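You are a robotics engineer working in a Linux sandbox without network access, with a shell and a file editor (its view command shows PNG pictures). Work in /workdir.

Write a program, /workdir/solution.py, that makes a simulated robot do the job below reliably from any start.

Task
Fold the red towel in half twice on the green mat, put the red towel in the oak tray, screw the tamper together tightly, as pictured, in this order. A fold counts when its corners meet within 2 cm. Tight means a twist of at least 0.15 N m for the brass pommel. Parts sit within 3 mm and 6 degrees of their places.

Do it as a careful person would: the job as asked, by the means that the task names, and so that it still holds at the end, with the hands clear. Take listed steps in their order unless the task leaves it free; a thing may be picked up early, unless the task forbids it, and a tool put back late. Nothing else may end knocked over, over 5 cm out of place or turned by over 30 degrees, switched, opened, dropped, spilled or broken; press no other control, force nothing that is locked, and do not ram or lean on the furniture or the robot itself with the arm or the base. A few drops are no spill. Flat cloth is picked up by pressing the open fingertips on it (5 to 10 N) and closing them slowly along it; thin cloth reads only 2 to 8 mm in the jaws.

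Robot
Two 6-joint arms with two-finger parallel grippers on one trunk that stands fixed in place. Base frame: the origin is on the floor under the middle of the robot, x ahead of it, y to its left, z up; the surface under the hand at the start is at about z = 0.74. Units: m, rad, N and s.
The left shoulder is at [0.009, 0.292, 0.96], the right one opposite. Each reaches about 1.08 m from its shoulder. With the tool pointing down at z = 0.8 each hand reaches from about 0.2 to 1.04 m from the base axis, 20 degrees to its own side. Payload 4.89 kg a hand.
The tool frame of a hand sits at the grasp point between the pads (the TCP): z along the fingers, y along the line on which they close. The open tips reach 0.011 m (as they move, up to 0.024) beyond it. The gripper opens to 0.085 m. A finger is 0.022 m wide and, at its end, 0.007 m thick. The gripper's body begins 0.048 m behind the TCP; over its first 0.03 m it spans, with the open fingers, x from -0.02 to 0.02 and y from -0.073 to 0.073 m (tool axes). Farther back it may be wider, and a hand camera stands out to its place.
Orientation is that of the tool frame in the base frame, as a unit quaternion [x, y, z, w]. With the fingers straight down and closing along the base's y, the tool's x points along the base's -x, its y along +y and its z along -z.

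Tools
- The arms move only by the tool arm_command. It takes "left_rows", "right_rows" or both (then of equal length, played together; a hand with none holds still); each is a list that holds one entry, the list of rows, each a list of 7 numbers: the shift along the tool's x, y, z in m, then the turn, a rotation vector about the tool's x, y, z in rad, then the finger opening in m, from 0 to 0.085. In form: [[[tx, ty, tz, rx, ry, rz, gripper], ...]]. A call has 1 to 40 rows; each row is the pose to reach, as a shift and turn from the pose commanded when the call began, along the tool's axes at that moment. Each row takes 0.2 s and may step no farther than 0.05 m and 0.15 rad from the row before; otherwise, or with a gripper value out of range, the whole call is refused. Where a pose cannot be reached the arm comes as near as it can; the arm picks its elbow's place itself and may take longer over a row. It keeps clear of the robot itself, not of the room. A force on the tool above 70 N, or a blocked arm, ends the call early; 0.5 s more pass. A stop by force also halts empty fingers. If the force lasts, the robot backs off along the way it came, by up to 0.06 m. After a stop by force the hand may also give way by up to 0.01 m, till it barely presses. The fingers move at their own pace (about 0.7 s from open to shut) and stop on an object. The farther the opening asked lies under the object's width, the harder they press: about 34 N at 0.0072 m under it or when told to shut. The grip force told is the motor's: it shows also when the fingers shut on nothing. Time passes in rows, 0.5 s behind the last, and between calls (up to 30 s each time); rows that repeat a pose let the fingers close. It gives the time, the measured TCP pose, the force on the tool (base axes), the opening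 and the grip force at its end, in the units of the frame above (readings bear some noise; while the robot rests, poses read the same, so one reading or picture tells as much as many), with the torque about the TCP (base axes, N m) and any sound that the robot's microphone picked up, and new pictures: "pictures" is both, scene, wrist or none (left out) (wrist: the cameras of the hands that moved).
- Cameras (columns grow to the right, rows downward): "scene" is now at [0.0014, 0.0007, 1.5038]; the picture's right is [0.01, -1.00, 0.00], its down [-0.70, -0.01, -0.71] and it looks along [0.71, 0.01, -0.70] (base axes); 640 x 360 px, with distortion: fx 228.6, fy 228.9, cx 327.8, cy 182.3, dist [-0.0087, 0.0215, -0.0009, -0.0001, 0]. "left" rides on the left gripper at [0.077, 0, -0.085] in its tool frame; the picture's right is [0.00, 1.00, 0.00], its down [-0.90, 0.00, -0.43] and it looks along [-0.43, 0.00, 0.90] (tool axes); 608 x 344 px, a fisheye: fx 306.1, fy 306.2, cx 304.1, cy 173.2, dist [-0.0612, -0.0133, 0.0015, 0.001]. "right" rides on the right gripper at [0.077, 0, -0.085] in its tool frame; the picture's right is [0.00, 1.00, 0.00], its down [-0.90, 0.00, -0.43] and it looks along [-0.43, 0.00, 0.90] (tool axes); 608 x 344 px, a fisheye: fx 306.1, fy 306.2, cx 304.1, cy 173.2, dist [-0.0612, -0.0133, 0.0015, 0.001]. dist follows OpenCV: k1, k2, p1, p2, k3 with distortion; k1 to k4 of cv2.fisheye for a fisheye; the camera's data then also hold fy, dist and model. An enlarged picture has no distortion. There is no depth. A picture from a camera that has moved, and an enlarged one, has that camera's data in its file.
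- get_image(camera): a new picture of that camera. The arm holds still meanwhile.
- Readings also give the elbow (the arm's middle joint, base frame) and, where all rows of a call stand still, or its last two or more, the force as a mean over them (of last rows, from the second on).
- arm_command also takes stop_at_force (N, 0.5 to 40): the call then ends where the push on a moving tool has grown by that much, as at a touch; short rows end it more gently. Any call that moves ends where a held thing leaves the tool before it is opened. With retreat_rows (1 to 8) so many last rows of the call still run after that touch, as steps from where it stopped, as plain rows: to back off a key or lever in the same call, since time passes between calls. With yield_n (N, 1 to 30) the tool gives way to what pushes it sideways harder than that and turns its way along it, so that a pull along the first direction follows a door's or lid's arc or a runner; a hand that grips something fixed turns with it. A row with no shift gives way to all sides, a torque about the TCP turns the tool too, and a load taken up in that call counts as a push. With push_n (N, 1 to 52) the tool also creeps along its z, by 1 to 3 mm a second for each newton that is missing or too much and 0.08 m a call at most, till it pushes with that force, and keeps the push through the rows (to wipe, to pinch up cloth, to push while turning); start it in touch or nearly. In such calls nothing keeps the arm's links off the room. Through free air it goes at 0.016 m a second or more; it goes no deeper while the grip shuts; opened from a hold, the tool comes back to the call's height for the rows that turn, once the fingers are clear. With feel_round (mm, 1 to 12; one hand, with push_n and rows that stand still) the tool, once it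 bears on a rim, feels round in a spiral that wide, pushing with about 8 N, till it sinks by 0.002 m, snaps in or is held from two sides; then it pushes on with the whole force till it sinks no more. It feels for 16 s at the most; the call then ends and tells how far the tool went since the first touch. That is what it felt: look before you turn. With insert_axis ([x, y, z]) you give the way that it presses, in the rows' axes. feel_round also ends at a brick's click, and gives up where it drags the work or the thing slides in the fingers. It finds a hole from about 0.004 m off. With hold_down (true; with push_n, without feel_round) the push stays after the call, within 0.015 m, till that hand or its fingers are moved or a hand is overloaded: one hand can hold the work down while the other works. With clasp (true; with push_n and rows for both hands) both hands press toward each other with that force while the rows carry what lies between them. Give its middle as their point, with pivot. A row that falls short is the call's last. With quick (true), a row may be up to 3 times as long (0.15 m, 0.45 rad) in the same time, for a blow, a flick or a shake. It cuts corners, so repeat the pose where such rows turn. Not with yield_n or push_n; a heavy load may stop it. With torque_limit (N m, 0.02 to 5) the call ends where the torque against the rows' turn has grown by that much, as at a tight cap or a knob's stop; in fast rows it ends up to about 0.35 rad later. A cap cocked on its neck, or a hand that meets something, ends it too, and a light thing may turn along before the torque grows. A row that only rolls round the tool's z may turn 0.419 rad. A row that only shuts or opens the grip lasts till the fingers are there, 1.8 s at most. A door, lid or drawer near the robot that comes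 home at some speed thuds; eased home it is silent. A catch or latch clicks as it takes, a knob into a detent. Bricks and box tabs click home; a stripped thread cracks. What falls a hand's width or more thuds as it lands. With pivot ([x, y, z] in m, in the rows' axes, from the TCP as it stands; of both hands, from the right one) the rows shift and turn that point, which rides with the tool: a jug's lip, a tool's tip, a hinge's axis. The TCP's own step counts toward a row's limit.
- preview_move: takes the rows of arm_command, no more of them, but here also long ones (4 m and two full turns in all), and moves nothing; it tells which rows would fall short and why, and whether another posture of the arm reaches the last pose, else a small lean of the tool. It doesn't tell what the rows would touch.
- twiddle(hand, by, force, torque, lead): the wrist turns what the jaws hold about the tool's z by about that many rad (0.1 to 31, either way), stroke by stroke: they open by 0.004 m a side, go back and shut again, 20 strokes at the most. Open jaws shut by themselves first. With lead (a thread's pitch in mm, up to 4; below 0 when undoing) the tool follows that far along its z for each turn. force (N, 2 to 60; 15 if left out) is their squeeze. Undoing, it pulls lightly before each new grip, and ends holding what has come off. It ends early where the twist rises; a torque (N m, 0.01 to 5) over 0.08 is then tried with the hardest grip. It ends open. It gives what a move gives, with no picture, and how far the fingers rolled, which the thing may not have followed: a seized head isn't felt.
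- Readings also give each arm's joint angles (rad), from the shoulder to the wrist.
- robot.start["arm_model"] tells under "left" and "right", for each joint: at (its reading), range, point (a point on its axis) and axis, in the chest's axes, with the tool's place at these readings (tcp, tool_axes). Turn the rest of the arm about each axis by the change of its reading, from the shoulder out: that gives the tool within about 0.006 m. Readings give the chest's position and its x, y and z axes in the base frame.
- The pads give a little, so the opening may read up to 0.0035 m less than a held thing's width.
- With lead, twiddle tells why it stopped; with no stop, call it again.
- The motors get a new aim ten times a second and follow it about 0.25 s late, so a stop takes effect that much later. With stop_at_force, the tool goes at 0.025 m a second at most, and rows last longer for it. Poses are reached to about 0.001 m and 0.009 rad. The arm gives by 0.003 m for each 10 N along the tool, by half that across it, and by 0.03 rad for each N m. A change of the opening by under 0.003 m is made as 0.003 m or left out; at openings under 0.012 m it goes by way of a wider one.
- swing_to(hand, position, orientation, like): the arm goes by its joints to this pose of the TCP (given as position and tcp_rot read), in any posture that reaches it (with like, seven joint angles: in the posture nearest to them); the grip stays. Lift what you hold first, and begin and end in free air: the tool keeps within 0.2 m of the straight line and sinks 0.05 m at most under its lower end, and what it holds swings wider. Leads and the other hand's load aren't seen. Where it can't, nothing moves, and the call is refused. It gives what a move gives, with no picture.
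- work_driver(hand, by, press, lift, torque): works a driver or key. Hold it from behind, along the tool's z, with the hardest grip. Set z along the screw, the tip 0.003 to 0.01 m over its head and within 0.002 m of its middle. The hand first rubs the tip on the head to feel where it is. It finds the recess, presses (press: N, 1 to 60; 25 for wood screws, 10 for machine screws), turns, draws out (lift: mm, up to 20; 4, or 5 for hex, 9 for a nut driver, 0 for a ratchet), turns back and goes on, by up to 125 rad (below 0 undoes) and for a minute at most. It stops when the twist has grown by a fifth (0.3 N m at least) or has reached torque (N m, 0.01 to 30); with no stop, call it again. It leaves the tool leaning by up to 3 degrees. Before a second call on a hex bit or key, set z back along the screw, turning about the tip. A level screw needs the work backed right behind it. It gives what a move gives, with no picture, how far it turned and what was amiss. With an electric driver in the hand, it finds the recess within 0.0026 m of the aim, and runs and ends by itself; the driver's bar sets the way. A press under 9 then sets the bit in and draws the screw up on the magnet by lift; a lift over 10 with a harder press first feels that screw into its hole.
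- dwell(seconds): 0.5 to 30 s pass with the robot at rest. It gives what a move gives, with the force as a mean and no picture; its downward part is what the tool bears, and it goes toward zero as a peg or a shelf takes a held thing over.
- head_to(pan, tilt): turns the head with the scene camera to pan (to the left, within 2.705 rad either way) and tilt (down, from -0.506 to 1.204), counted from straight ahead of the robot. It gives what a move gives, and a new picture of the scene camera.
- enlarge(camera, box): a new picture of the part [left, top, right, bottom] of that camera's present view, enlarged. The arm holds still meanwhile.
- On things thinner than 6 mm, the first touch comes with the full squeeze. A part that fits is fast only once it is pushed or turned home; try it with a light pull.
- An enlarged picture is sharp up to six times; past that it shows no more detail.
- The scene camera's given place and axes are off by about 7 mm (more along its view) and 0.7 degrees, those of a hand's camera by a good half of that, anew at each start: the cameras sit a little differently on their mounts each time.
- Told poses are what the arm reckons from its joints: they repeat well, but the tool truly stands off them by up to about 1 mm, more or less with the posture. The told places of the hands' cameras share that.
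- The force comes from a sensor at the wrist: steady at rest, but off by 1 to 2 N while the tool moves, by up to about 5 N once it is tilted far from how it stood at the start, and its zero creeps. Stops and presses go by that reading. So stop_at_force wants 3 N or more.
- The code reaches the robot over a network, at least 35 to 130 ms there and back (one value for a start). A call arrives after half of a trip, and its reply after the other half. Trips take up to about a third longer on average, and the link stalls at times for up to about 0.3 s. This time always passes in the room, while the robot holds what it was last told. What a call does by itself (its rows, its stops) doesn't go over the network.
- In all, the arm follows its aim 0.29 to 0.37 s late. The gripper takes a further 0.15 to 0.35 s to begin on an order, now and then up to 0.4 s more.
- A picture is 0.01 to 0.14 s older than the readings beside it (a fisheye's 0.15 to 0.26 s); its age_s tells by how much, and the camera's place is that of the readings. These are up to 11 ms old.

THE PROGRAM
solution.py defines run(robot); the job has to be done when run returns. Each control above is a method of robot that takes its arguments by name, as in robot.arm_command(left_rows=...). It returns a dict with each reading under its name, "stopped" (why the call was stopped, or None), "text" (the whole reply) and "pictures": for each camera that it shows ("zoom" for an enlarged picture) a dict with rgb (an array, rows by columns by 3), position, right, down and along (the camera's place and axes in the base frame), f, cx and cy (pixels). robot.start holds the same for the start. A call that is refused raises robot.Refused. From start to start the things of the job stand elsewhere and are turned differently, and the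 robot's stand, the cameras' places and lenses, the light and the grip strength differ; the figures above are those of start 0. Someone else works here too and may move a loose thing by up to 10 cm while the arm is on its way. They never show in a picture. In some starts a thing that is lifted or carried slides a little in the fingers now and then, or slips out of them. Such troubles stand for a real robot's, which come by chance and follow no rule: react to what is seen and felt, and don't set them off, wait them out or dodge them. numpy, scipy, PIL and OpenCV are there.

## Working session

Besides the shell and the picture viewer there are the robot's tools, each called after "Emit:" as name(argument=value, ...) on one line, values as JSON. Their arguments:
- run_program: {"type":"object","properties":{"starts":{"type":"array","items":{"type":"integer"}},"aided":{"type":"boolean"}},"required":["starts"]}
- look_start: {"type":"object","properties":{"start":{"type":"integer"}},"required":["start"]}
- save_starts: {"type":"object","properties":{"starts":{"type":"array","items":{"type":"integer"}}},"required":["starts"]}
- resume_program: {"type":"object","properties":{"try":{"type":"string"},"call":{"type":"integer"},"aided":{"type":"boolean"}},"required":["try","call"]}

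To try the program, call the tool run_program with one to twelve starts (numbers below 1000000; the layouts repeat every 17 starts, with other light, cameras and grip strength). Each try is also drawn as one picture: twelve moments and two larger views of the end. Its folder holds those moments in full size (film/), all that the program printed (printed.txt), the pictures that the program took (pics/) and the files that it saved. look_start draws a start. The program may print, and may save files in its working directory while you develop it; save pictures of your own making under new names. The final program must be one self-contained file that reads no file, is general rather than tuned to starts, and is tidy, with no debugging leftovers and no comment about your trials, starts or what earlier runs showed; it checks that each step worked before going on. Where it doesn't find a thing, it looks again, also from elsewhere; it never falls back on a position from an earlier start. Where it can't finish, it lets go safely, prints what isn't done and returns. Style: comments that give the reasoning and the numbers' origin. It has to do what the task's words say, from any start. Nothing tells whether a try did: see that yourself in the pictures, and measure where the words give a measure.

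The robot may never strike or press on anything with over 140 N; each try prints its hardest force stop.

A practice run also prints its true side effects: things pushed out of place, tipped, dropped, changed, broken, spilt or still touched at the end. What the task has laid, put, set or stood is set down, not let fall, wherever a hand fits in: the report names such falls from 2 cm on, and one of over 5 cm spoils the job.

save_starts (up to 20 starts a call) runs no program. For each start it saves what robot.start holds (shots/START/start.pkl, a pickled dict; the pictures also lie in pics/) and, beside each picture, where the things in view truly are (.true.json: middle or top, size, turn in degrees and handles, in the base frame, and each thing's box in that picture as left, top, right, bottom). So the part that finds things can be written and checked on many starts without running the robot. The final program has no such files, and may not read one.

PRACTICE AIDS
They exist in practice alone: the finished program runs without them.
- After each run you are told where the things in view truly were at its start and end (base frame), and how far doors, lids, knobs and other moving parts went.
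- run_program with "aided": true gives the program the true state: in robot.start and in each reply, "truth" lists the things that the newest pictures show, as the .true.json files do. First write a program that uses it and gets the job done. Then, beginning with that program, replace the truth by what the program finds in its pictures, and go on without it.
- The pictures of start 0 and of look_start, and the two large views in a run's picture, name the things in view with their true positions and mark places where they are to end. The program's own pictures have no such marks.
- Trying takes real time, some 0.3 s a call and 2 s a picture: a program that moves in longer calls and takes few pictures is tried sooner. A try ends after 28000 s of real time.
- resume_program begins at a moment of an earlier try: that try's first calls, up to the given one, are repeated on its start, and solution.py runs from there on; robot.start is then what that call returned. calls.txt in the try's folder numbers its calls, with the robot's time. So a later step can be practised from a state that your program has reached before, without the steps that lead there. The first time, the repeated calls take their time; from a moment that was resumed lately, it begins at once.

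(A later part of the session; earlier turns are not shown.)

```bash
cd /workdir/dev; cat q_tamper.py
```

```text
# ---------------------------------------------------------------------------- handling the parts

def grip_pose(sight, yaw=0.0, nod=0.0, lift=0.0, gap=None):
    """Puts the part between the pads, 5 mm from their ends, with the fingers at least 2 mm above its floor.
    A nodding finger reaches lowest with one edge, so that side of the pads takes an upright part; one that
    is to be turned over is taken with the other side, which will be the low one afterwards."""
    rot, reach = down(yaw, nod), finger_reach(sight.part.width)
    side = np.clip(0.03 * nod, -0.007, 0.007) if sight.upright else -0.007 * nod
    position = sight.point - rot.apply([side, 0, reach - 0.005])
    lowest = position[2] + rot.apply([[-0.011, 0, reach], [0.011, 0, reach]])[:, 2].min()
    return position + (max(0, sight.floor + 0.002 - lowest) + lift) * UP, rot, gap


def opening(part):
    """Leaves 9 mm a side, three times the cameras' error."""
    return np.clip(part.width + 0.018, 0.036, 0.085)


def shut_on(arms, parts, hand="right"):
    """Shuts the jaws and tells whether they hold one of these parts. The pads give by up to 3.5 mm;
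    a part on its head is met where it is narrower still."""
    arms.go(hand, gap=0, settle=4)
    return any(-0.006 < arms.width(hand) - part.width < 0.002 for part in parts)


def lower(arms, pose, tries=3):
    """Goes gently toward the pose until something is touched, and tells how far short of it that was.
    The force reading is noisy in motion, so a touch counts once it repeats."""
    height = np.inf
    for _ in range(tries):
        stopped = arms.go("right", *pose, step=0.004, stop_at_force=4)["stopped"]
        before, height = height, arms.measured("right")[0][2]
        if not stopped or before - height < 0.003:
            break
    return height - pose[0][2]


def withdraw(arms, gap):
    """Lets go, and rises till the fingertips would pass over the stud."""
    arms.go("right", gap=gap, settle=2)
    arms.go("right", at(arms.pos["right"], max(MAT + 0.125, arms.pos["right"][2])))


def haul(arms, part, *poses):
    """Carries a part through these poses, and checks that it is still in the fingers."""
    for _ in range(2):
        reply = arms.follow(*[{"right": pose} for pose in poses], step=0.03, settle=1)
        if reply["stopped"]:
            arms.go("right", settle=2)
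        if arms.width("right") < 0.6 * part.width:
            raise Mishap(f"the {part.name} slipped out of the fingers")
        if not reply["stopped"]:
            break


def roll(arms, angle, gap, **options):
    """Turns the right hand about its own axis, clockwise from above for a positive angle."""
    shares = np.linspace(0, 1, int(abs(angle) / 0.35) + 2)[1:]
    arms.gap["right"], arms.rot["right"] = gap, arms.rot["right"] * Rot.from_rotvec([0, 0, angle])
    rows = [[0, 0, 0, 0, 0, k * angle, gap] for k in np.r_[shares, 1]]
    return arms.take_reply(arms.robot.arm_command(right_rows=[rows], **options))


def face(arms, yaw):
    """Turns the hand to this yaw by way of yaw 0, the middle of the wrist's range."""
    now = heading(-arms.rot["right"].apply([1, 0, 0]))
    if abs(wrap(yaw) - now) > 2.6:
        arms.go("right", rot=Rot.from_rotvec(-now * UP) * arms.rot["right"])


# ---------------------------------------------------------------------------- assembling the tamper

PARTS = (DISC, COLLAR, GRIP, POMMEL)            # from the bottom up, as the card pictures them
LEVELS = np.array([0.015, 0.025, 0.061, 0.080])    # the stack's shoulder with one to four of them
LEAD = 0.00125      # the stud is an M8
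TIGHT = 0.25        # N m: the 0.15 asked for, with room for the torque reading's noise of 0.03


class Tamper:
    """Builds the tamper on the emptied mat with the right hand. After any mishap it finds the stack
    anew and feels how far it has got, so nothing rests on what an attempt was meant to do."""

    def __init__(self, cell):
        self.cell, self.arms, self.model = cell, cell.arms, cell.arms.model["right"]
        self.axis = None        # where the stud stands
        self.count = 0          # parts in the stack
        self.last = {}          # where each part that has been handled was last known to be
        self.views = []         # the latest overview
        self.found = None       # the latest thing found
        self.doubted = []       # finds that led to a mishap

    def build(self):
        sure = False
        while len(self.doubted) < 14:
            try:
                if not sure:
                    self.stand_stack()
                sure, self.count = True, self.feel_stack()
                if self.count == len(PARTS):
                    return self.screw_down()
                self.put_on(PARTS[self.count])
            except Mishap as mishap:
                print(f"{mishap}; trying again")
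                LOG('MISHAP', mishap)
                withdraw(self.arms, min(self.arms.width("right") + 0.02, 0.085))
                self.doubted.append(self.found)
                sure = False
        raise Trouble("too many attempts went wrong")

    # -- finding

    def overview(self, shift):
        """Four pictures that show the mat and the table to its right, nearly all of it twice."""
        cell, arms, self.views = self.cell, self.arms, []
        arms.go("right", at(arms.pos["right"], max(arms.pos["right"][2], MAT + 0.16)), gap=0.085)
        face(arms, 0)
        for along, across, height in ((-0.08, -0.06, 0.28), (0.1, -0.16, 0.3), (0.05, -0.34, 0.3), (-0.11, -0.3, 0.26)):
            pose = arms.pose("right", at(cell.mat.point(along, across) + shift, TABLE + height), 0, 0.085)
            self.views.append(cell.view("right", arms.go("right", *pose, settle=1, pictures="wrist")["pictures"]["right"]))
        cell.white = np.add(mat_tint(self.views[0].rgb), [0.25, 0.17])      # the mat's own tint, taken off

    def stance(self, sight):
        """The yaw and nod for a grip: jaws across a lying part and clear of the stack, and as upright as
        the reach allows. The yaw changes with each mishap, in case a finger met a neighbour."""
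        ahead = heading(sight.point[:2] - self.model.points[0][:2])
        wish = ahead + (0, 0.8, -0.8, 1.5)[len(self.doubted) % 4]
        yaws = heading(sight.axis) + np.array([0, np.pi]) if sight.lying else ahead + np.arange(-1.6, 1.61, 0.2)
        to_stack = self.axis - sight.point[:2] if self.axis is not None else np.ones(2)
        crowded = 0.03 < np.linalg.norm(to_stack) < 0.11
        choices = [(abs(wrap(yaw - wish)) + 4 * abs(nod) + 8 * crowded * abs(np.sin(yaw - heading(to_stack))), yaw, nod)
                   for yaw in yaws for nod in np.arange(-0.6, 0.61, 0.05)]
        for _, yaw, nod in sorted(choices):
            if all(self.model.reaches(*grip_pose(sight, yaw, nod, lift)[:2]) for lift in (0, 0.1)):
                return yaw, nod
        return None

    def look_closely(self, sight, stance):
        """Brings the open hand over the part and fits it again there; None if it is not there any more."""
        arms, part = self.arms, sight.part
        clear = 0.105 if sight.raised else max(part.height + 0.022, 0.055)
        above = grip_pose(sight, *stance, TABLE + clear - sight.point[2], 0.085)
        face(arms, stance[0])
        reply = arms.follow({"right": (at(above[0], max(above[0][2], MAT + 0.125)), *above[1:])}, {"right": above},
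                            settle=1, pictures="wrist")
        view = self.cell.view("right", reply["pictures"]["right"])
        patch = Patch(view, self.cell.white, part, sight.point[:2], [0.14] * 2, 0.001, sight.raised)
        seen = fit([patch], sight, self.axes(part), 0.02)
        SEEN(self.cell, [view], 'near', [seen])
        return seen if seen.score > (0.3 if part is DISC or sight.raised else 0.5) else None

    def odds(self, sight):
        """A part is likeliest near where it last was, or else near the mat. A find that has led to a
        mishap, such as a washer of the wrong width, counts for less each time."""
        xy, last = sight.point[:2], self.axis if sight.raised else self.last.get(sight.part)
        last, pull = (self.cell.mat.centre, 0.3) if last is None else (last, 0.6)
        doubts = sum(other.part is sight.part and np.linalg.norm(other.point - sight.point) < 0.012 for other in self.doubted)
        return sight.score - pull * np.linalg.norm(xy - last) - 0.2 * doubts

    def axes(self, part):
        """A part that has been handled may have fallen over."""
        return part.axes() if part in self.last else [UP]

    def find(self, *looks):
        """Looks for any of these (part, how far it is raised), from elsewhere each time."""
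        absent = []
        for shift in ((0, 0), (0.03, 0.05), (-0.03, -0.06), (0.08, 0), (0, 0.15)):
            self.overview(shift)
            sights = [sight for part, raised in looks
                      for sight in sightings(self.cell, self.views, part, self.axes(part), raised)
                      if all(np.linalg.norm(sight.point - point) > 0.012 for point in absent)]
            SEEN(self.cell, self.views, 'over', sorted(sights, key=lambda s: -self.odds(s)))
            if sights:
                sight = max(sights, key=self.odds)
                stance = self.stance(sight)
                self.found = stance and self.look_closely(sight, stance)
                if self.found:
                    return self.found
                absent.append(sight.point)
        raise Trouble(f"the {looks[0][0].name} is not to be found within reach")

    def free_spot(self, wish, sight, probes=((0, 0),)):
        """The bare place on the mat nearest to `wish` where the hand can stand upright and turn; the part's
        own place counts as bare and is preferred. `probes` are offsets that have to be bare as well."""
        mat = self.cell.mat
        plan = Plan(mat.centre, mat.half + 0.02, MAT, 0.004)
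        green = np.any([is_green(view.sample(plan.points)) for view in self.views], 0)
        from_own = np.linalg.norm(plan.xy - sight.point[:2], axis=-1)
        taken = morph(~green & (mat.depth(plan.xy) > 0.006) & (from_own > 0.04), cv2.MORPH_OPEN, 1)
        # The hand's body reaches 0.073 m from its axis.
        room = ndimage.distance_transform_edt(~taken) * plan.res if taken.any() else np.ones(taken.shape)
        room = np.min([ndimage.shift(room, np.array(probe) / plan.res, order=0, mode="nearest") for probe in probes], 0)
        cost = (np.linalg.norm(plan.xy - wish, axis=-1) - 0.06 * (from_own < 0.004) + 10 * np.maximum(0.075 - room, 0)
                + 10 * np.maximum(0.065 - mat.depth(plan.xy), 0)
                + 10 * np.maximum(np.linalg.norm(plan.xy - self.model.points[0][:2], axis=-1) - 0.875, 0))
        return plan.xy.reshape(-1, 2)[cost.argmin()]

    # -- moving

    def grip(self, sight, yaw, nod, parts=None):
        """Goes down round the part from above it and shuts the jaws."""
        arms, parts = self.arms, parts or [sight.part]
        self.last[sight.part] = sight.point[:2]
        gap = max(map(opening, parts))
        arms.go("right", at(grip_pose(sight, yaw, nod)[0], arms.pos["right"][2]), down(yaw, nod), gap, settle=1)
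        if lower(arms, grip_pose(sight, yaw, nod)) > 0.003:
            raise Mishap(f"a finger met something beside the {sight.part.name}")
        if not shut_on(arms, parts):
            raise Mishap(f"the {sight.part.name} was not gripped")
        ST(arms, 'gripped', sight.part)

    def shift(self, sight, goal, rot, lift):
        """Carries the gripped part, round the stack if need be, and sets it down as `goal`."""
        arms, part, start = self.arms, sight.part, self.arms.pos["right"]
        end = goal.point - rot.apply(arms.rot["right"].inv().apply(sight.point - start))
        way = [(start + lift * UP, None, None), (end + lift * UP, rot, None), (end + min(lift, 0.01) * UP, rot, None)]
        if self.axis is not None and part is PARTS[min(self.count, 3)]:
            line = np.linspace(start, end, 21)
            k = np.linalg.norm(line[:, :2] - self.axis, axis=1).argmin()
            if 0 < k < 20 and np.linalg.norm(line[k, :2] - self.axis) < 0.1:
                way.insert(1, (at(self.axis + 0.12 * unit(line[k, :2] - self.axis), line[k, 2] + lift), None, None))
        haul(arms, part, *way)
        self.last[part] = goal.point[:2]
        lower(arms, (end - 0.008 * UP, rot, None), 1)
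        ST(arms, 'set down', part)
        withdraw(arms, opening(part))

    def bring(self, sight, spot, lift):
        """Moves a part to a spot on the mat, as it lies, and looks at it there."""
        part = sight.part
        if np.linalg.norm(spot - sight.point[:2]) < 0.008:
            return sight
        yaw, nod = self.stance(sight)
        self.grip(sight, yaw, nod)
        goal = Sight(part, spot, MAT + sight.raised, Rot.from_rotvec(-yaw * UP).apply(sight.axis))
        self.shift(sight, goal, down(0, nod), lift)
        return self.look_again(goal)

    def look_again(self, sight):
        seen = self.look_closely(sight, (0, 0))
        if seen is None:
            raise Mishap(f"the {sight.part.name} is not where it was set down")
        return seen

    def stand_up(self, sight, wish):
        """Turns a fallen part by a quarter: the hand takes it nodding forward and sets it down nodding
        back. That happens across the arm's direction, where both nods are within reach."""
        yaw = heading(wish - self.model.points[0][:2]) - np.pi / 2
        spot = self.free_spot(wish, sight, [-back * bearing(yaw) for back in (0, 0.06, 0.12)])
        if np.linalg.norm(spot - sight.point[:2]) > 0.008 or (sight.lying and sight.axis[:2] @ bearing(yaw) > -0.95):
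            stance = self.stance(sight)
            self.grip(sight, *stance)
            turn = wrap(yaw + np.pi - heading(sight.axis)) if sight.lying else yaw - stance[0]
            goal = Sight(sight.part, spot, MAT, Rot.from_rotvec(turn * UP).apply(sight.axis))
            self.shift(sight, goal, down(stance[0] + turn, stance[1]), 0.03)
            sight = self.look_again(goal)
        if not sight.upright:
            yaw = yaw + wrap(heading(-sight.axis) - yaw, np.pi) if sight.lying else yaw
            tilt = np.arccos(sight.axis[2]) if sight.lying else np.pi / 2
            self.arms.go("right", *grip_pose(sight, yaw, 0.6, 0.06), settle=1)
            self.grip(sight, yaw, 0.6)
            rot = down(yaw, 0.6 - tilt)
            goal = Sight(sight.part, sight.point[:2], MAT, (rot * self.arms.rot["right"].inv()).apply(sight.axis))
            self.shift(sight, goal, rot, 0.025)
            sight = self.look_again(goal)
        return sight

    def centre(self, sight, parts=None):
        """Two grips at right angles push a round part to a place known to a few tenths of a millimetre.
        Keeps the second grip."""
        arms, parts, places = self.arms, parts or [sight.part], []
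        self.grip(sight, np.pi / 2, 0, parts)
        places.append(arms.measured("right")[0][0])
        arms.go("right", gap=max(map(opening, parts)), settle=2)
        arms.go("right", *grip_pose(sight), settle=2)
        if not shut_on(arms, parts):
            raise Mishap(f"the {sight.part.name} was not gripped")
        places.append(arms.measured("right")[0][1])
        ST(arms, 'centred', sight.part)
        return Sight(sight.part, places, sight.floor)

    # -- the stack

    def stand_stack(self):
        """Finds the disc, or the collar on it, brings it to the middle of the mat and centres the stud.
        With the collar on, the stack is drawn along by the collar, since the walnut would come off."""
        looks = [(DISC, 0.0)] * (self.count < 2) + [(COLLAR, LEVELS[0])] * (self.count > 0)
        sight, wish = self.find(*looks), self.cell.mat.point(0.02, 0.04)
        self.axis = None
        sight = self.bring(sight, self.free_spot(wish, sight), 0.048 if sight.part is DISC else 0)
        self.axis = sight.point[:2]
        self.arms.go("right", at(self.axis, MAT + 0.125))
        self.axis = self.centre(Sight(DISC, self.axis, MAT), [DISC, GRIP]).point[:2]
        withdraw(self.arms, 0.052)

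    def shoulder(self):
        """Feels for the stack's top with the fingertips either side of the stud and of the disc's boss."""
        arms, gap = self.arms, 0.022
        tips = at(self.axis, MAT + finger_reach(gap))
        arms.go("right", tips + 0.095 * UP, down(), gap, settle=2)
        height = 0.008 + lower(arms, (tips + 0.008 * UP, None, None))
        ST(arms, f'shoulder {height*1000:.1f}', *PARTS[:self.count + 1])
        withdraw(arms, gap)
        return height

    def feel_stack(self):
        """How many parts the stack has. One that has caught on an edge drops home once it is centred."""
        for _ in range(2):
            height = self.shoulder()
            count = 1 + int(np.abs(LEVELS - height).argmin())
            if abs(LEVELS[count - 1] - height) < 0.0035:
                return count
            if height < LEVELS[0]:
                break
            part = COLLAR if height < 0.045 else GRIP
            self.centre(Sight(part, self.axis, MAT + height - part.height))
            withdraw(self.arms, opening(part))
        raise Mishap("the stack is not as it should be")

    def put_on(self, part):
        """Fetches the part to the mat, centres it there and lowers it over the stud. It travels low and
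        rises only beside the stack, so that it falls little if it slips."""
        arms, sight = self.arms, self.find((part, 0.0))
        wish = self.axis - 0.13 * bearing(heading(self.axis - self.model.points[0][:2]) + 0.3)
        for _ in range(4):
            sight = sight if sight.upright else self.stand_up(sight, wish)
        if not sight.upright:
            raise Mishap(f"the {part.name} does not stand upright")
        loose = max([other.height for other in PARTS[self.count + 1:]], default=0)
        sight = self.centre(self.bring(sight, self.free_spot(wish, sight), loose + 0.012))
        start = arms.pos["right"]
        onto = at(self.axis, MAT) + arms.measured("right")[0] - at(sight.point, sight.floor)
        beside = onto + 0.075 * at(unit(sight.point[:2] - self.axis), 0)
        over = DISC.height + 0.012
        way = [(start + 0.008 * UP, None, None), (beside + 0.012 * UP, None, None), (beside + over * UP, None, None)]
        self.last[part] = beside[:2]
        haul(arms, part, *way, (onto + over * UP, None, None), (onto + (DISC.height + 0.007) * UP, None, None))
        miss = at((onto - arms.measured("right")[0])[:2], 0)
        seat = LEVELS[self.count] - part.height + 0.003 * (part is POMMEL)
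        short = lower(arms, (onto + miss + (seat - 0.006) * UP, None, None), 1) - 0.006
        ST(arms, f'on: short {short*1000:.1f} miss {np.round(miss*1000,1)}', part, DISC)
        if short > 0.004:
            arms.play({"right": [(arms.pos["right"], arms.rot["right"], 0)] * 4}, push_n=10, feel_round=3)
            short = arms.measured("right")[0][2] - onto[2] - seat
            ST(arms, f'felt: short {short*1000:.1f}', part, DISC)
        if seat + short > DISC.height - 0.003:
            haul(arms, part, (onto + over * UP, None, None), *way[::-1])
            lower(arms, (start - 0.008 * UP, None, None), 1)
            raise Mishap(f"the {part.name} did not go over the stud")
        withdraw(arms, opening(part))

    # -- the thread

    def pommel_pose(self, foot, yaw):
        return grip_pose(Sight(POMMEL, self.axis, MAT + foot + 0.001), yaw)[:2]

    def screw_down(self):
        """The pommel needs 3.2 turns to come down its 4 mm. A push of 5 N keeps the disc from turning
        along until then; what is turned beyond that only takes the whole tamper round."""
        arms, stroke, gap = self.arms, 4.4, 0.046
        roll(arms, -stroke / 2, gap)
        for turned in np.arange(5) * stroke:
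            arms.go("right", self.pommel_pose(0.065 - turned * LEAD / (2 * np.pi), 0)[0], settle=1)
            if not shut_on(arms, [POMMEL]):
                raise Mishap("the pommel is not on the stud")
            reply = roll(arms, stroke, 0, push_n=5, torque_limit=0.12)
            ST(arms, 'rolled', POMMEL, DISC)
            self.axis = arms.pos["right"][:2]
            arms.go("right", gap=gap, settle=2)
            if reply["stopped"] or turned > 3.5 * stroke:
                break
            roll(arms, -stroke, gap)
        if not self.tighten():
            raise Mishap("the pommel did not come tight")
        if self.shoulder() > LEVELS[2] + 0.0195:
            raise Mishap("the pommel is not down on the walnut")

    def tighten(self):
        """The left hand holds the collar from the side. Once the pommel clamps the stack, that holds the disc."""
        arms = self.arms
        yaw = heading(self.axis - arms.model["left"].points[0][:2])
        rot = pitched(yaw, 0.8, 0)       # the flattest pitch that keeps the camera off the mat

        def beside(back, lift):
            edge = at(self.axis + (0.01 - back) * bearing(yaw), MAT + 0.008 + lift)
            return {"left": (edge - rot.apply([0.011, 0, finger_reach(COLLAR.width)]), rot, 0.085)}

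        face(arms, yaw + np.pi)
        arms.go("right", *self.pommel_pose(LEVELS[2], yaw + np.pi))
        arms.follow(beside(0.12, 0.12), beside(0.06, 0.02))
        arms.follow(beside(0, 0), step=0.01, settle=2)
        tight = False
        if shut_on(arms, [COLLAR], "left"):
            for _ in range(3):
                reply = arms.take_reply(self.cell.robot.twiddle(hand="right", by=8, force=25, torque=TIGHT, lead=LEAD * 1000))
                LOG(reply['text'].split('\n')[-1])
                tight = "rose to the torque" in reply["text"]
                if tight:
                    break
        arms.follow({"left": (None, None, 0.085), "right": (None, None, 0.06)}, settle=3)
        arms.follow(beside(0.06, 0.02), beside(0.14, 0.14), step=0.02)
        withdraw(arms, 0.06)
        face(arms, 0)
        ST(arms, 'tightened', POMMEL, DISC, COLLAR)
        return tight
```

```bash
cd /workdir/dev; cat reg15.py; echo ------; cat reg16.py; echo -----; cat reg18.py; cat accept.py | head -50
```

```text
import re,sys,ast,glob,numpy as np,itertools
D=[]
for d in sorted(sum([glob.glob('/workdir/runs/'+p+'_*') for p in sys.argv[1:]],[])):
    try: L=open(d+'/log.txt').read().split('\n')
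    except: continue
    st=None
    for l in L:
        m=re.match(r'\[\d+s\] ([a-zA-Z ]+) (\[\[.*?\]\]).* w (\S+) (\S+)',l)
        if m:
            tag,C=m[1],np.array(ast.literal_eval(m[2]))
            if st: st['T'].setdefault(tag,(C[st['ids']],float(m[3]),float(m[4]))); st['n']+=tag=='pinched'
        if m2:=re.match(r'\s+sheet (\S+) box (\[.*?\]) (\S+) d (\[.*?\]) w (\[.*?\]) (\[.*?\]) (\d+) (\[.*?\]) (\d+) (\[.*?\]) (\d+) (\[.*?\]) (\d+)$',l):
            sh=dict(p=np.array([ast.literal_eval(m2[2*k+6]) for k in range(4)]),b=[int(m2[2*k+7]) for k in range(4)],C=C,yaw=float(m2[3]),d=ast.literal_eval(m2[4]),w=ast.literal_eval(m2[5]))
            if st:
                s0=st['s0']; S=C[st['ids']][:,:2]; K=s0['p']; C0=s0['C'][st['ids']][:,:2]; ax=np.array([[np.cos(sh['yaw']),np.sin(sh['yaw'])],[-np.sin(sh['yaw']),np.cos(sh['yaw'])]])
                a0=np.array([[np.cos(s0['yaw']),np.sin(s0['yaw'])],[-np.sin(s0['yaw']),np.cos(s0['yaw'])]])
                N,F=ax@(S[0]-S[1]),ax@(S[2]-S[3]); e=(K-C0)@a0.T; P=st['T']['pinched'][0][:,:2]; mv=(P-C0)@a0.T
                D.append(dict(name=d[14:].replace('start',''),face=2*(st['ids'][0]%2)-1,Nx=N[0],Ny=N[1],Fx=F[0],Fy=F[1],s=(N[1]+F[1])/2,x=(N[0]+F[0])/2,dx=N[0]-F[0],
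                   skew=(a0@(K[2]+K[3]-K[0]-K[1]))[1]/2,yaw=s0['yaw']*100,dw=s0['w'][0]-s0['w'][1],dd=s0['d'][0]-s0['d'][1],bN=s0['b'][0]-s0['b'][1],bF=s0['b'][2]-s0['b'][3],
                   eN=e[:2,1].mean(),eF=e[2:,1].mean(),mN=mv[:2,1].mean(),mF=mv[2:,1].mean(),nod=st['nod']*10,n=st['n'],wl=st['T']['pinched'][1],wr=st['T']['pinched'][2],sdd=sh['d'][0]-sh['d'][1])); st=None
        if m3:=re.match(r'\s+ridges (.*)',l):
            ids=[int(np.linalg.norm(C[:,:2]-p,axis=1).argmin()) for p in sh['p']]
            st=dict(ids=ids,s0=sh,T={},nod=ast.literal_eval(m3[1])[0][1],n=0)
        if l.startswith('MISHAP'): st=None
for d in sorted(D,key=lambda d:(d['face'],d['name'])): print(d['name'].ljust(8),*[f"{k} {d[k]:.0f}".ljust(len(k)+4) for k in 'face s x dx Ny Fy skew yaw dw eN eF mN mF nod n'.split()])
D=[d for d in D if max(abs(d[k]) for k in ('Nx','Ny','Fx','Fy'))<23]
A={k:np.array([d[k] for d in D]) for k in D[0]}
def loo(fs,t):
    X=np.column_stack([A[f] for f in fs]+[np.ones(len(A[t]))]); y=A[t]; H=X@np.linalg.pinv(X)
    return np.sqrt(np.mean(((y-H@y)/(1-np.diag(H)+1e-9))**2)).round(2),np.linalg.lstsq(X,y,rcond=None)[0].round(2)
for pre in ('face skew yaw dw dd bN bF nod'.split(),'face skew yaw dw dd bN bF nod eN eF mN mF'.split()):
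  for t in ('s','x','dx'):
    print(t,len(D),*loo([],t))
    for n in (1,2,3):
        for b in sorted(itertools.combinations(pre,n),key=lambda fs:loo(fs,t)[0])[:2]: print('   ',b,*loo(b,t))
------
import re,sys,ast,glob,numpy as np,itertools
from scipy import optimize
def md(C): return max(np.linalg.norm((a-b)[:2]) for a,b in itertools.combinations(C,2))
D=[]
for d in sorted(sum([glob.glob('/workdir/runs/'+p+'_*') for p in sys.argv[1:]],[])):
    try: L=open(d+'/log.txt').read().split('\n')
    except: continue
    st=None; run=int(d[14:17])
    for l in L:
        m=re.match(r'\[\d+s\] ([a-zA-Z ]+) (\[\[.*?\]\])',l)
        if m: tag,C=m[1],np.array(ast.literal_eval(m[2]))
        if m2:=re.match(r'\s+sheet (\S+) box (\[.*?\]) (\S+) d (\[.*?\]) w (\[.*?\]) (\[.*?\]) (\d+) (\[.*?\]) (\d+) (\[.*?\]) (\d+) (\[.*?\]) (\d+)$',l):
            sh=dict(p=np.array([ast.literal_eval(m2[2*k+6]) for k in range(4)]),b=[int(m2[2*k+7]) for k in range(4)],C=C,yaw=float(m2[3]),d=ast.literal_eval(m2[4]),w=ast.literal_eval(m2[5]))
            if st:
                st['s'].append(sh)
                if len(st['s'])==3:
                    s0,s1,s2=st['s']; y=s1['yaw']; ax=np.array([[np.cos(y),np.sin(y)],[-np.sin(y),np.cos(y)]]); dd=s1['d'][0]-s1['d'][1]
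                    off,short=st['f'] or ({67:1,69:1,74:1,80:4+.85*dd}[run],{67:-2,69:3,74:2,80:5}[run])
                    P=s2['C'][st['ids']][:,:2]@ax.T; Q=s1['C'][st['ids']][:,:2]@ax.T; P0=P.copy(); P[:2]+=[short,off]; E=P[:2].mean(0)-P[2:].mean(0); mv=(P[2:]-Q[2:]).mean(0)
                    D.append(dict(name=d[14:].replace('start',''),run=run,face=2*(st['ids'][0]%2)-1,nod=st['nod'],dd=dd,P=P,md=md(P0),Ex=E[0],Ey=E[1],mx=mv[0],my=mv[1],
                        s1=(Q[0]-Q[1]+Q[2]-Q[3])[1]/2,dx1=(Q[0]-Q[1]-Q[2]+Q[3])[0],s2=(P[1]-P[0]+P[2]-P[3])[1]/2,x2=(P[0]-P[1]+P[2]-P[3])[0]/2,dx2=(P[0]-P[1]-P[2]+P[3])[0],
                        bl=s1['b'][0],br=s1['b'][1],w0=s1['w'][0]-250,yaw=y*100,over=(s1['p'][:2,0].mean()-st['front']))); st=None
        if m3:=re.match(r'mat \[(\S+),',l): front=float(m3[1])*1000-176
        if m3:=re.match(r'\s+ridges (.*)',l):
            ids=[int(np.linalg.norm(C[:,:2]-p,axis=1).argmin()) for p in sh['p']]
            st=dict(ids=ids,s=[sh],nod=ast.literal_eval(m3[1])[0][1]*10,f=None,front=front)
        if st and (m3:=re.search(r'endoff (\S+) short (\S+)',l)): st['f']=[float(x)*1000 for x in m3.groups()]
        if l.startswith('MISHAP'): st=None
D=[d for d in D if d['md']<30 and abs(d['dd'])<9]
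A={k:np.array([d[k] for d in D]) for k in D[0] if k!='P'}
def loo(fs,t):
    X=np.column_stack([A[f] for f in fs]+[np.ones(len(A[t]))]); y=A[t]; H=X@np.linalg.pinv(X)
    return np.sqrt(np.mean(((y-H@y)/(1-np.diag(H)+1e-9))**2)).round(2),np.linalg.lstsq(X,y,rcond=None)[0].round(2)
pre='face nod dd bl br w0 yaw over'.split()
for t,p in (('s2',pre),('x2',pre),('dx2',pre),('Ex',pre),('Ey',pre),('Ex',pre+['s1','dx1','mx']),('Ey',pre+['s1','dx1','my']),('my',pre+['s1','dx1']),('s1',pre+['dx1'])):
    print(t,len(D),*loo([],t))
    for n in (1,2,3):
        for b in sorted(itertools.combinations(p,n),key=lambda fs:loo(fs,t)[0])[:1]: print('   ',b,*loo(b,t))
def result(d,x,k=0.6):
    P=d['P'].copy(); P[:2]-=[x[0]+x[1]*d['face'],x[2]+x[3]*d['dd']+x[4]*d['face']]
    c,t=x[5],x[6]+x[7]*d['face']+x[8]*d['nod']
    for i,v in ((0,np.array([c+t/2,k*t])),(2,np.array([c-t/2,-k*t]))): P[i]+=v/2; P[i+1]-=v/2
    return md(P)
for n in (5,6,8,9):
    r=optimize.minimize(lambda x:np.mean([result(d,np.r_[x,np.zeros(9-n)])**3 for d in D])**(1/3),np.zeros(n),method='Powell'); m=np.array([result(d,np.r_[r.x,np.zeros(9-n)]) for d in D])
    print(len(D),r.x.round(2),'mean',m.mean().round(1),'>15',(m>15).sum(),'>18',(m>18).sum(),'>20',(m>20).sum(),np.sort(m)[-9:].astype(int))
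-----
import pickle,numpy as np,itertools
D=pickle.load(open('/tmp/D17.pkl','rb')); A={k:np.array([d[k] for d in D]) for k in D[0]}
P=A['P']; print(len(D),'top corner error',A['eTx'].mean().round(1),A['eTx'].std().round(1),A['eTy'].mean().round(1),A['eTy'].std().round(1))
pre=[k for k in D[0] if k not in ('name','md','P','eTx','eTy')]
def loo(fs,y):
    X=np.column_stack([A[f] for f in fs]+[np.ones(len(y))]); H=X@np.linalg.pinv(X); r=(y-H@y)/(1-np.diag(H)+1e-9)
    return np.sqrt(np.mean(r**2)).round(2),np.linalg.lstsq(X,y,rcond=None)[0].round(2),y-r
pred={}
for (i,j,nm) in ((1,3,'L1-L4'),(1,2,'L1-L3'),(0,3,'L2-L4'),(0,2,'L2-L3'),(1,0,'L1-L2'),(2,3,'L3-L4')):
  for c in (0,1):
    y=P[:,i,c]-P[:,j,c]; fs=[]; out=f'{nm} {"xy"[c]} mean {y.mean():.1f} sd {y.std():.1f}'
    for n in range(3):
        fs.append(min((f for f in pre if f not in fs),key=lambda f:loo(fs+[f],y)[0])); out+=f' | {fs[-1]} {loo(fs,y)[0]}'
    print(out,loo(fs,y)[1]); pred[nm,c]=loo(fs,y)[2]
pm=np.max([np.hypot(pred[n,0],pred[n,1]) for n,c in pred if c==0],0)
for k in np.argsort(A['md']): print(A['name'][k].ljust(8),'md %2.0f pred %2.0f off %2.0f b %2.0f'%(A['md'][k],pm[k],A['off'][k],A['b'][k]),*['%s %3.0f'%(f,A[f][k]) for f in 'px py Tx Ty T2x T2y Sx Sy'.split()]) if A['md'][k]>14 else None
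print(np.corrcoef([A['md'],pm,A['off'],A['b']])[0].round(2))
import re,sys,ast,numpy as np,itertools
def md(C,k=2): return int(max(np.linalg.norm((a-b)[:k]) for a,b in itertools.combinations(C,2)))
rows=[]
for d in sys.argv[1:]:
    try: L=open(d+'/log.txt').read().split('\n')
    except: continue
    st=None
    for l in L:
        m=re.match(r'\[\d+s\] ([a-zA-Z ]+) (\[\[.*?\]\])',l)
        if m: tag,C=m[1],np.array(ast.literal_eval(m[2]))
        if m2:=re.match(r'\s+sheet (\S+) box (\[.*?\]) (\S+) d (\[.*?\]) w (\[.*?\]) (\[.*?\]) (\d+) (\[.*?\]) (\d+) (\[.*?\]) (\d+) (\[.*?\]) (\d+)$',l):
            sh=dict(box=ast.literal_eval(m2[2]),d=ast.literal_eval(m2[4]),w=ast.literal_eval(m2[5]),p=[np.array(ast.literal_eval(m2[2*k+6])) for k in range(4)],b=[int(m2[2*k+7]) for k in range(4)],C=C)
            if st: st['s'].append(sh)
        if 'ridges' in l:
            ids=[int(np.linalg.norm(C[:,:2]-p,axis=1).argmin()) for p in sh['p']]
            st=dict(run=d[5:].replace('start',''),ids=ids,s=[sh],top=None,slant=None)
        if st and (m3:=re.match(r'\s+top layer (\[.*\])',l)) and st['top'] is None: st['top']=ast.literal_eval(m3[1])
        if st and (m3:=re.match(r'\s+slant (\S+)',l)): st['slant']=float(m3[1])
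        if st and (l.startswith('MISHAP') or (m and tag=='END')):
            st['end']='END' if l[0]=='[' else l[-12:]
            if len(st['s'])>=3: rows.append(st)
            st=None
rows.sort(key=lambda r:md(r['s'][2]['C']))
for r in rows:
    s0,s1,s2=r['s'][:3]; S=s2['C'][r['ids']]; o=(S[:,:2]-np.median(S[:,:2],0)).astype(int)
    S1=s1['C'][r['ids']]
    print(f"{r['run']:8s} {md(s2['C']):2d}>",'/'.join(f"{md(s['C']):2d}" for s in r['s'][3:]).ljust(6),'b0',s0['b'],'| st d',s1['d'],'w',s1['w'],'b',s1['b'][:2],'sh',(S1[0]-S1[1])[:2].tolist(),(S1[2]-S1[3])[:2].tolist(),'| pk d',s2['d'],'w',s2['w'],'b',s2['b'][0],'top',r['top'] and [int(v) for v in r['top']],r['end'][-6:])
```

```bash
cd /workdir; ls runs | sed 's/_.*//' | sort -u | tail -12 | tr '\n' ' '; echo; python3 dev/accept.py runs/08[0-7]_* runs/074_* | cut -c1-220; nproc
```

```text
076 077 078 079 080 081 082 083 084 085 086 087 
081_187   2> 17/27  b0 [2, 3, 0, 5] | st d [177, 181] w [249, 250] b [12, 1] sh [1, -4] [1, -7] | pk d [177, 176] w [122, 126] b 2 top [-4, -3] END
081_191   5>  7     b0 [3, 4, 0, 3] | st d [180, 179] w [249, 250] b [9, 4] sh [0, -6] [-5, -6] | pk d [178, 176] w [127, 125] b 4 top [-5, -4] e tray
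074_171   5> 11/ 9  b0 [6, 7, 3, 6] | st d [178, 179] w [253, 252] b [10, 10] sh [-3, -7] [-9, -6] | pk d [183, 179] w [126, 126] b 10 top [6, 1] END
080_184   7> 11/ 9  b0 [10, 2, 3, 1] | st d [179, 183] w [249, 256] b [7, 13] sh [-8, 6] [-5, 0] | pk d [182, 179] w [121, 125] b 7 top [1, 7] END
087_212   7>  7/ 7  b0 [4, 2, 7, 0] | st d [177, 178] w [253, 251] b [8, 8] sh [3, -2] [2, -9] | pk d [179, 177] w [123, 128] b 6 top [-3, 3] END
087_223   7>  6/ 6  b0 [4, 4, 1, 2] | st d [178, 180] w [253, 249] b [15, 8] sh [0, -4] [-8, -13] | pk d [182, 175] w [125, 125] b 5 top [0, 0] END
081_192   8> 14/11  b0 [3, 1, 0, 5] | st d [173, 181] w [253, 249] b [8, 15] sh [2, -4] [-1, -14] | pk d [187, 174] w [123, 128] b 5 top [-2, -4] END
087_209   8>  7/ 8  b0 [2, 4, 4, 0] | st d [180, 181] w [246, 251] b [4, 9] sh [-11, 1] [-3, -2] | pk d [190, 174] w [115, 133] b 4 top [-7, 6] END
074_167   8>  5/ 6  b0 [5, 0, 9, 3] | st d [176, 181] w [253, 248] b [18, 10] sh [4, -5] [-6, -14] | pk d [179, 175] w [124, 126] b 7 top [0, -8] END
080_177   9> 11/ 9  b0 [3, 1, 8, 3] | st d [177, 180] w [252, 255] b [8, 4] sh [-2, -1] [7, -8] | pk d [184, 178] w [129, 127] b 8 top [1, -3] END
074_165   9> 11/10  b0 [6, 3, 0, 3] | st d [179, 180] w [250, 250] b [8, 12] sh [4, 6] [-15, -4] | pk d [184, 177] w [118, 128] b 8 top [-2, 7] END
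081_195  10>  7/ 7  b0 [1, 2, 6, 1] | st d [180, 176] w [251, 253] b [9, 10] sh [-1, 2] [-2, -5] | pk d [189, 177] w [122, 122] b 7 top [1, 10] END
087_216  10>  6/ 6  b0 [0, 5, 9, 2] | st d [179, 180] w [254, 249] b [17, 1] sh [-3, -8] [-2, -11] | pk d [178, 176] w [125, 124] b 3 top [-3, 0] END
087_221  10>  9/10  b0 [2, 1, 1, 3] | st d [177, 179] w [252, 252] b [14, 1] sh [-1, -5] [-11, -8] | pk d [180, 174] w [124, 127] b 5 top [0, -10] END
080_175  11>  9/ 9  b0 [3, 1, 1, 3] | st d [178, 180] w [246, 253] b [12, 4] sh [2, 0] [3, -11] | pk d [180, 175] w [123, 124] b 7 top [-6, -8] END
081_190  11> 10/10  b0 [0, 1, 0, 1] | st d [180, 179] w [255, 249] b [9, 8] sh [-1, -4] [-7, -5] | pk d [187, 176] w [122, 129] b 7 top [-1, 2] END
074_161  11> 11/12  b0 [6, 2, 0, 5] | st d [176, 179] w [252, 254] b [10, 17] sh [0, 5] [-7, 5] | pk d [181, 174] w [118, 131] b 7 top [5, 1] END
080_179  12> 14/12  b0 [3, 5, 3, 2] | st d [180, 181] w [253, 250] b [17, 4] sh [1, -9] [-10, -11] | pk d [182, 177] w [126, 128] b 9 top [-5, -10] END
074_166  13> 10/ 9  b0 [4, 2, 3, 1] | st d [176, 184] w [254, 253] b [17, 5] sh [-4, -6] [-8, -14] | pk d [177, 177] w [125, 127] b 9 top [-2, -10] END
086_202  14>  9/ 9  b0 [4, 8, 7, 3] | st d [176, 179] w [251, 254] b [15, 7] sh [1, -9] [-2, -12] | pk d [181, 176] w [126, 124] b 12 top [0, -10] END
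086_203  14> 16/15  b0 [5, 2, 2, 5] | st d [175, 180] w [252, 250] b [6, 19] sh [-1, 14] [-4, 4] | pk d [177, 175] w [118, 125] b 2 top [-5, 10] END
087_207  14> 26/26  b0 [7, 5, 3, 8] | st d [178, 183] w [250, 251] b [6, 14] sh [6, 15] [-7, 6] | pk d [187, 178] w [119, 127] b 7 top [2, 9] END
080_176  15> 11/27  b0 [3, 5, 7, 4] | st d [179, 183] w [249, 249] b [9, 4] sh [-4, -3] [2, -3] | pk d [190, 172] w [126, 126] b 14 top [6, -11] END
081_186  15> 14/14  b0 [3, 3, 5, 8] | st d [180, 182] w [249, 250] b [8, 10] sh [-2, 4] [-11, 5] | pk d [179, 177] w [116, 127] b 8 top [-2, 10] END
086_199  15> 11/12  b0 [4, 2, 9, 2] | st d [178, 180] w [250, 252] b [10, 9] sh [1, -2] [3, -11] | pk d [185, 176] w [121, 127] b 5 top [-4, -12] END
086_204  15> 11/11  b0 [7, 1, 6, 10] | st d [178, 183] w [245, 254] b [7, 8] sh [-7, 5] [-10, 9] | pk d [191, 172] w [119, 131] b 10 top [11, 0] END
086_210  15> 11     b0 [4, 8, 4, 3] | st d [183, 181] w [256, 246] b [17, 10] sh [-2, -13] [-10, -15] | pk d [184, 174] w [126, 124] b 9 top [2, -12] e tray
087_213  15> 14/15  b0 [3, 12, 3, 3] | st d [179, 181] w [251, 248] b [15, 11] sh [-3, -14] [-8, -14] | pk d [186, 175] w [121, 128] b 7 top [-5, -4] END
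074_169  15> 17/16  b0 [0, 7, 1, 2] | st d [176, 181] w [250, 251] b [14, 1] sh [-5, -7] [-4, -9] | pk d [179, 174] w [127, 126] b 7 top [-3, -16] END
080_173  16> 20/20  b0 [7, 2, 6, 3] | st d [165, 175] w [247, 248] b [12, 9] sh [1, 13] [11, -2] | pk d [169, 182] w [123, 125] b 1 top [-8, 6] END
080_180  16> 17/18  b0 [1, 1, 4, 4] | st d [181, 180] w [250, 256] b [8, 11] sh [-10, 5] [0, 0] | pk d [179, 177] w [123, 125] b 14 top [5, 6] END
086_201  16>        b0 [4, 2, 4, 6] | st d [179, 175] w [261, 257] b [14, 14] sh [15, -11] [-1, -22] | pk d [180, 178] w [130, 126] b 10 top [-4, 20]  askew
087_211  16> 18     b0 [6, 2, 9, 2] | st d [181, 183] w [257, 252] b [11, 7] sh [-5, -5] [1, -14] | pk d [191, 174] w [125, 125] b 12 top [7, -1] e tray
080_178  17>        b0 [4, 1, 9, 1] | st d [178, 181] w [254, 253] b [8, 12] sh [1, -5] [5, -14] | pk d [180, 178] w [126, 125] b 8 top [-6, -16]  askew
086_198  17> 20/13  b0 [4, 3, 9, 0] | st d [178, 179] w [254, 252] b [11, 3] sh [-15, -3] [3, -12] | pk d [188, 178] w [120, 129] b 4 top [6, -3] END
074_163  17> 11/84  b0 [3, 6, 10, 3] | st d [178, 182] w [253, 253] b [17, 4] sh [-5, -9] [-7, -14] | pk d [187, 174] w [119, 129] b 3 top [-4, -4] e tray
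086_201  18> 19/21  b0 [2, 3, 2, 6] | st d [180, 184] w [252, 252] b [13, 8] sh [-17, -19] [-5, -14] | pk d [181, 177] w [128, 126] b 8 top [1, -5] END
087_214  18> 21/21  b0 [0, 3, 3, 3] | st d [178, 179] w [252, 248] b [3, 12] sh [-12, 6] [-9, 5] | pk d [185, 171] w [118, 130] b 9 top [1, 7] END
080_183  19>        b0 [3, 5, 10, 1] | st d [180, 182] w [254, 248] b [17, 4] sh [-3, -10] [-4, -12] | pk d [177, 178] w [128, 125] b 8 top [-7, -19]  askew
086_197  19>        b0 [2, 0, 7, 5] | st d [179, 184] w [252, 256] b [15, 4] sh [0, -3] [-7, -7] | pk d [182, 178] w [128, 126] b 12 top [-7, -17]  askew
074_160  19> 23/21  b0 [5, 3, 3, 3] | st d [180, 181] w [254, 252] b [10, 10] sh [2, 3] [-16, -1] | pk d [177, 181] w [129, 124] b 11 top [-4, 3] END
086_197  21>        b0 [5, 7, 2, 9] | st d [179, 178] w [255, 251] b [21, 12] sh [-13, 4] [-7, -9] | pk d [179, 178] w [126, 124] b 12 top [18, -3]  askew
074_164  21> 35/39  b0 [4, 4, 5, 6] | st d [176, 182] w [250, 247] b [10, 14] sh [-7, 14] [-1, 8] | pk d [180, 173] w [125, 126] b 14 top [8, 6] END
086_200  23> 24/25  b0 [0, 4, 3, 8] | st d [183, 181] w [257, 251] b [12, 5] sh [-7, -10] [-18, -9] | pk d [181, 183] w [126, 130] b 5 top [-3, -12] END
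087_222  23>        b0 [2, 5, 3, 7] | st d [181, 179] w [255, 249] b [10, 15] sh [-9, 7] [-1, 7] | pk d [191, 177] w [131, 124] b 19 top [14, -3]  askew
080_182  24> 29     b0 [3, 3, 4, 5] | st d [180, 183] w [248, 253] b [12, 6] sh [-13, -21] [3, -4] | pk d [177, 174] w [126, 128] b 5 top [-5, -2] e tray
080_181  25>        b0 [2, 7, 2, 2] | st d [179, 178] w [255, 250] b [14, 9] sh [6, -9] [-10, -12] | pk d [186, 179] w [128, 129] b 13 top [-9, 18]  askew
086_185  25> 32     b0 [6, 3, 2, 2] | st d [180, 179] w [246, 249] b [5, 6] sh [6, 2] [-3, 1] | pk d [176, 182] w [128, 125] b 16 top [4, 6] e tray
087_211  25> 26/27  b0 [3, 2, 0, 6] | st d [179, 174] w [258, 251] b [9, 7] sh [-2, 7] [-6, 6] | pk d [190, 175] w [132, 125] b 14 top [8, 3] END
074_172  26> 60/66  b0 [8, 6, 1, 5] | st d [169, 182] w [254, 249] b [4, 16] sh [1, 15] [-11, 11] | pk d [182, 177] w [116, 120] b 10 top [6, 16] END
087_212  27>        b0 [1, 3, 8, 1] | st d [180, 179] w [249, 255] b [11, 8] sh [4, -1] [-5, 1] | pk d [177, 179] w [124, 114] b 8 top [-1, 11]  askew
081_193  33> 31/32  b0 [2, 3, 2, 3] | st d [177, 177] w [258, 251] b [5, 13] sh [-11, 15] [-4, 9] | pk d [189, 173] w [133, 122] b 22 top [4, -12] e tray
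086_205  44>        b0 [5, 5, 2, 0] | st d [179, 181] w [259, 242] b [17, 16] sh [-13, 7] [20, 8] | pk d [200, 170] w [125, 134] b 23 top None  askew
2
```

```bash
cd /workdir; cat dev/reg17.py; ls runs/087_*214*; tail -25 runs/087_*214*/log.txt | cut -c1-230
```

```text
exec(open('/workdir/dev/strips.py').read().split("if __name__")[0])
import pickle
def md(C): return max(np.linalg.norm((a-b)[:2]) for a,b in itertools.combinations(C,2))
def topcorner(p,pattern,lo=0.02,hi=0.1):
    inward=np.array([[1],[-1]])*p.box.axes
    patch=np.stack(np.meshgrid(*[np.arange(lo,hi,0.001)]*2),-1).reshape(-1,2)@inward
    normals,found=zip(*(p.top.stripes(p.corners[NEAR,'left'],patch,w) for w in inward))
    due=np.array([LONG,SHORT])/2+OFF_CENTRE*pattern[::-1]
    return p.corners[NEAR,'left']+np.linalg.solve(normals,wrap(found-due-0.004,STRIPES)+0.004),np.array(normals)
D=[]
for pat in ('067_*','069_*','074_*','080_*','081_*','086_*','087_*'):
  for name,k1,k2,L,i in folds(pat):
    top,C1=load(k1); s=Sheet(top); t2,C2=load(k2); p=Sheet(t2)
    if not s.measures(LONG/2,SHORT,0.015) or not p.measures(LONG/2,SHORT/2,0.015) or np.ptp(s.depths)>0.008: continue
    ks=sorted(glob.glob(os.path.dirname(k1)+'/k*.png')); t0,C0=load(ks[ks.index(k1)-1]); s0=Sheet(t0)
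    ids=[int(np.linalg.norm(C0[:,:2]-q,axis=1).argmin()) for q in s0.corners.values()]
    pt=np.array({0:(1,-1),1:(1,1),2:(-1,1),3:(-1,-1)}[ids[0]])
    K=p.corners; ax=unit(K[FAR,'right']-K[NEAR,'right']); axes=np.array([ax,[-ax[1],ax[0]]]); o=K[NEAR,'right']
    T,n=topcorner(p,pt); T2,_=topcorner(p,pt,0.012,0.066); P=(C2[ids,:2]-o)@axes.T*1000; Tl=(T-o)@axes.T*1000; T2l=(T2-o)@axes.T*1000
    O=(t2.outline-T)@axes.T*1000
    px=-O[(O[:,1]>-35)&(O[:,1]<5)&(O[:,0]<30),0].min(); py=O[(O[:,0]>-5)&(O[:,0]<35)&(O[:,1]>-30),1].max()
    Kl=lambda k:(K[k]-o)@axes.T*1000
    # strip: its top layer's stripes
    sa=s.box.axes; g=np.stack(np.meshgrid(np.arange(.02,.1,.001),np.arange(-.1,.1,.002)),-1).reshape(-1,2)@sa; m=(s.corners[NEAR,'left']+s.corners[NEAR,'right'])/2
    nx,fx=top.stripes(m,g,sa[0]); ny,fy=top.stripes(m,g,sa[1])
    D.append(dict(name=name,md=md(C2)*1000,face=pt.prod(),P=P,Tx=Tl[0],Ty=Tl[1]-124,T2x=T2l[0],T2y=T2l[1]-124,eTx=(P[1]-Tl)[0],eTy=(P[1]-Tl)[1],px=px,py=py,b=p.blunt[NEAR,'left']*1000,
       Sx=Kl((NEAR,'left'))[0],Sy=Kl((NEAR,'left'))[1]-124,Fx=Kl((FAR,'left'))[0]-180,Fy=Kl((FAR,'left'))[1]-124,Rx=Kl((FAR,'right'))[0]-180,
       nx=(n[0]@axes[1])*100,ny=(n[1]@axes[0])*100,off=p.top_layer_off(pt)*1000,sw=s.widths[0]*1000-250,sdd=(s.depths[0]-s.depths[1])*1000,sd=s.depths.mean()*1000-180,
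       sfx=wrap(fx-LONG/2+OFF_CENTRE*pt[1],STRIPES)*1000,sfy=wrap(fy-OFF_CENTRE*pt[0],STRIPES)*1000,snx=(nx@sa[1])*100,sny=(ny@sa[0])*100,sbl=s.blunt[NEAR,'left']*1000,sbr=s.blunt[NEAR,'right']*1000,
       cx=((K[NEAR,'left']-s.corners[NEAR,'left'])@sa[0])*1000,cr=((K[NEAR,'right']-s.corners[NEAR,'left'])@sa[1])*1000+124,rot=(heading(ax)-s.box.yaw)*100,b0=s0.blunt[NEAR,'right']*1000))
pickle.dump(D,open('/tmp/D17.pkl','wb'))
calls.txt
d001_top.jpg
d002_sheet.jpg
d003_top.jpg
d004_sheet.jpg
d005_top.jpg
d006_sheet.jpg
d007_top.jpg
d008_top.jpg
d009_top.jpg
d010_sheet.jpg
d011_top.jpg
d012_top.jpg
d013_top.jpg
d014_sheet.jpg
d015_top.jpg
d016_top.jpg
d017_hem.jpg
d018_top.jpg
d019_top.jpg
d020_w.jpg
d021_tray.jpg
d022_tray.jpg
d023_tray.jpg
d024_top.jpg
d025_w.jpg
d026_tray.jpg
d027_top.jpg
d028_w.jpg
film
film.png
k001.png
k001.txt
k003.png
k003.txt
k005.png
k005.txt
k007.png
k007.txt
k008.png
k008.txt
k009.png
k009.txt
k011.png
k011.txt
k012.png
k012.txt
k013.png
k013.txt
k015.png
k015.txt
k016.png
k016.txt
k018.png
k018.txt
k019.png
k019.txt
k024.png
k024.txt
k027.png
k027.txt
log.txt
pics
printed.txt
solution.py
[348s] look [[644,121,730],[651,114,733],[653,124,741],[640,111,738]] 0.26 [13,13,10,19,15,12] w 85.2 40.4 
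  sheet 0.247 box [184, 131] 0.13 d [185, 171] w [118, 130] [638, 118] 9 [654, 1] 12 [820, 152] 10 [825, 21] 0
  top layer [1.441, 7.411]
  tray 0.9179999828338623 [0.827, 0.324] 1.719 true [0.828, 0.324, 0.746] -89.0
  pitch 0.45
[362s] clamped [[645,121,764],[655,113,756],[657,124,770],[644,111,766]] 0.26 [10,18,15,19,14,15] w 4.0 40.4 
[367s] hangs [[879,112,984],[882,104,972],[894,115,980],[880,102,986]] 0.08 [10,18,15,20,16,14] w 4.0 40.4 
[371s] laid [[724,96,771],[729,95,759],[741,125,783],[729,112,784]] 0.24 [21,40,13,18,36,30] w 4.0 40.4 
[372s] open [[721,105,765],[730,101,759],[735,127,776],[728,110,786]] 0.24 [23,31,12,21,28,29] w 20.0 40.4 
[374s] shut [[723,96,770],[729,95,760],[740,126,782],[727,111,786]] 0.24 [22,40,12,20,37,31] w 4.0 40.4 
[379s] over tray [[883,356,1000],[888,351,993],[903,365,1004],[890,350,1011]] 0.09 [14,23,10,21,22,18] w 4.0 40.4 
  tray 0.718999981880188 [0.827, 0.322] 1.719 true [0.828, 0.324, 0.746] -89.0
[385s] laid [[737,362,765],[744,355,761],[753,374,772],[742,361,779]] 0.24 [15,24,11,18,21,19] w 4.0 40.4 
[386s] open [[739,365,772],[745,357,764],[747,373,769],[741,358,782]] 0.25 [12,17,13,21,12,18] w 20.0 40.4 
[388s] free [[727,361,752],[735,359,749],[740,370,752],[726,354,753]] 0.26 [7,12,9,21,16,11] w 20.0 40.4 
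  tray 0.9150000214576721 [0.827, 0.324] 1.719 true [0.828, 0.324, 0.746] -89.0
[392s] look [[727,361,752],[735,359,749],[740,370,752],[726,354,753]] 0.26 [7,12,9,21,16,11] w 85.2 40.4 
  sheet 0.262 box [194, 133] 0.1 d [174, 192] w [119, 133] [725, 367] 1 [729, 247] 11 [898, 389] 0 [921, 258] 4
  room 0.016 0.886 0.0
[405s] ironed [[728,362,751],[735,360,749],[740,371,751],[726,355,753]] 0.26 [8,12,8,21,15,11] w 64.8 40.4 
  tray 0.9200000166893005 [0.827, 0.324] 1.719 true [0.828, 0.324, 0.746] -89.0
[407s] look [[728,362,751],[735,360,749],[740,371,751],[726,355,753]] 0.26 [8,12,8,21,15,11] w 84.8 40.4 
  sheet 0.264 box [196, 132] 0.09 d [174, 194] w [121, 131] [725, 367] 0 [728, 246] 13 [899, 389] 0 [922, 260] 4
[407s] END [[728,362,751],[735,360,749],[740,371,751],[726,355,753]] 0.26 [8,12,8,21,15,11] w 84.8 40.4 
DONE
```

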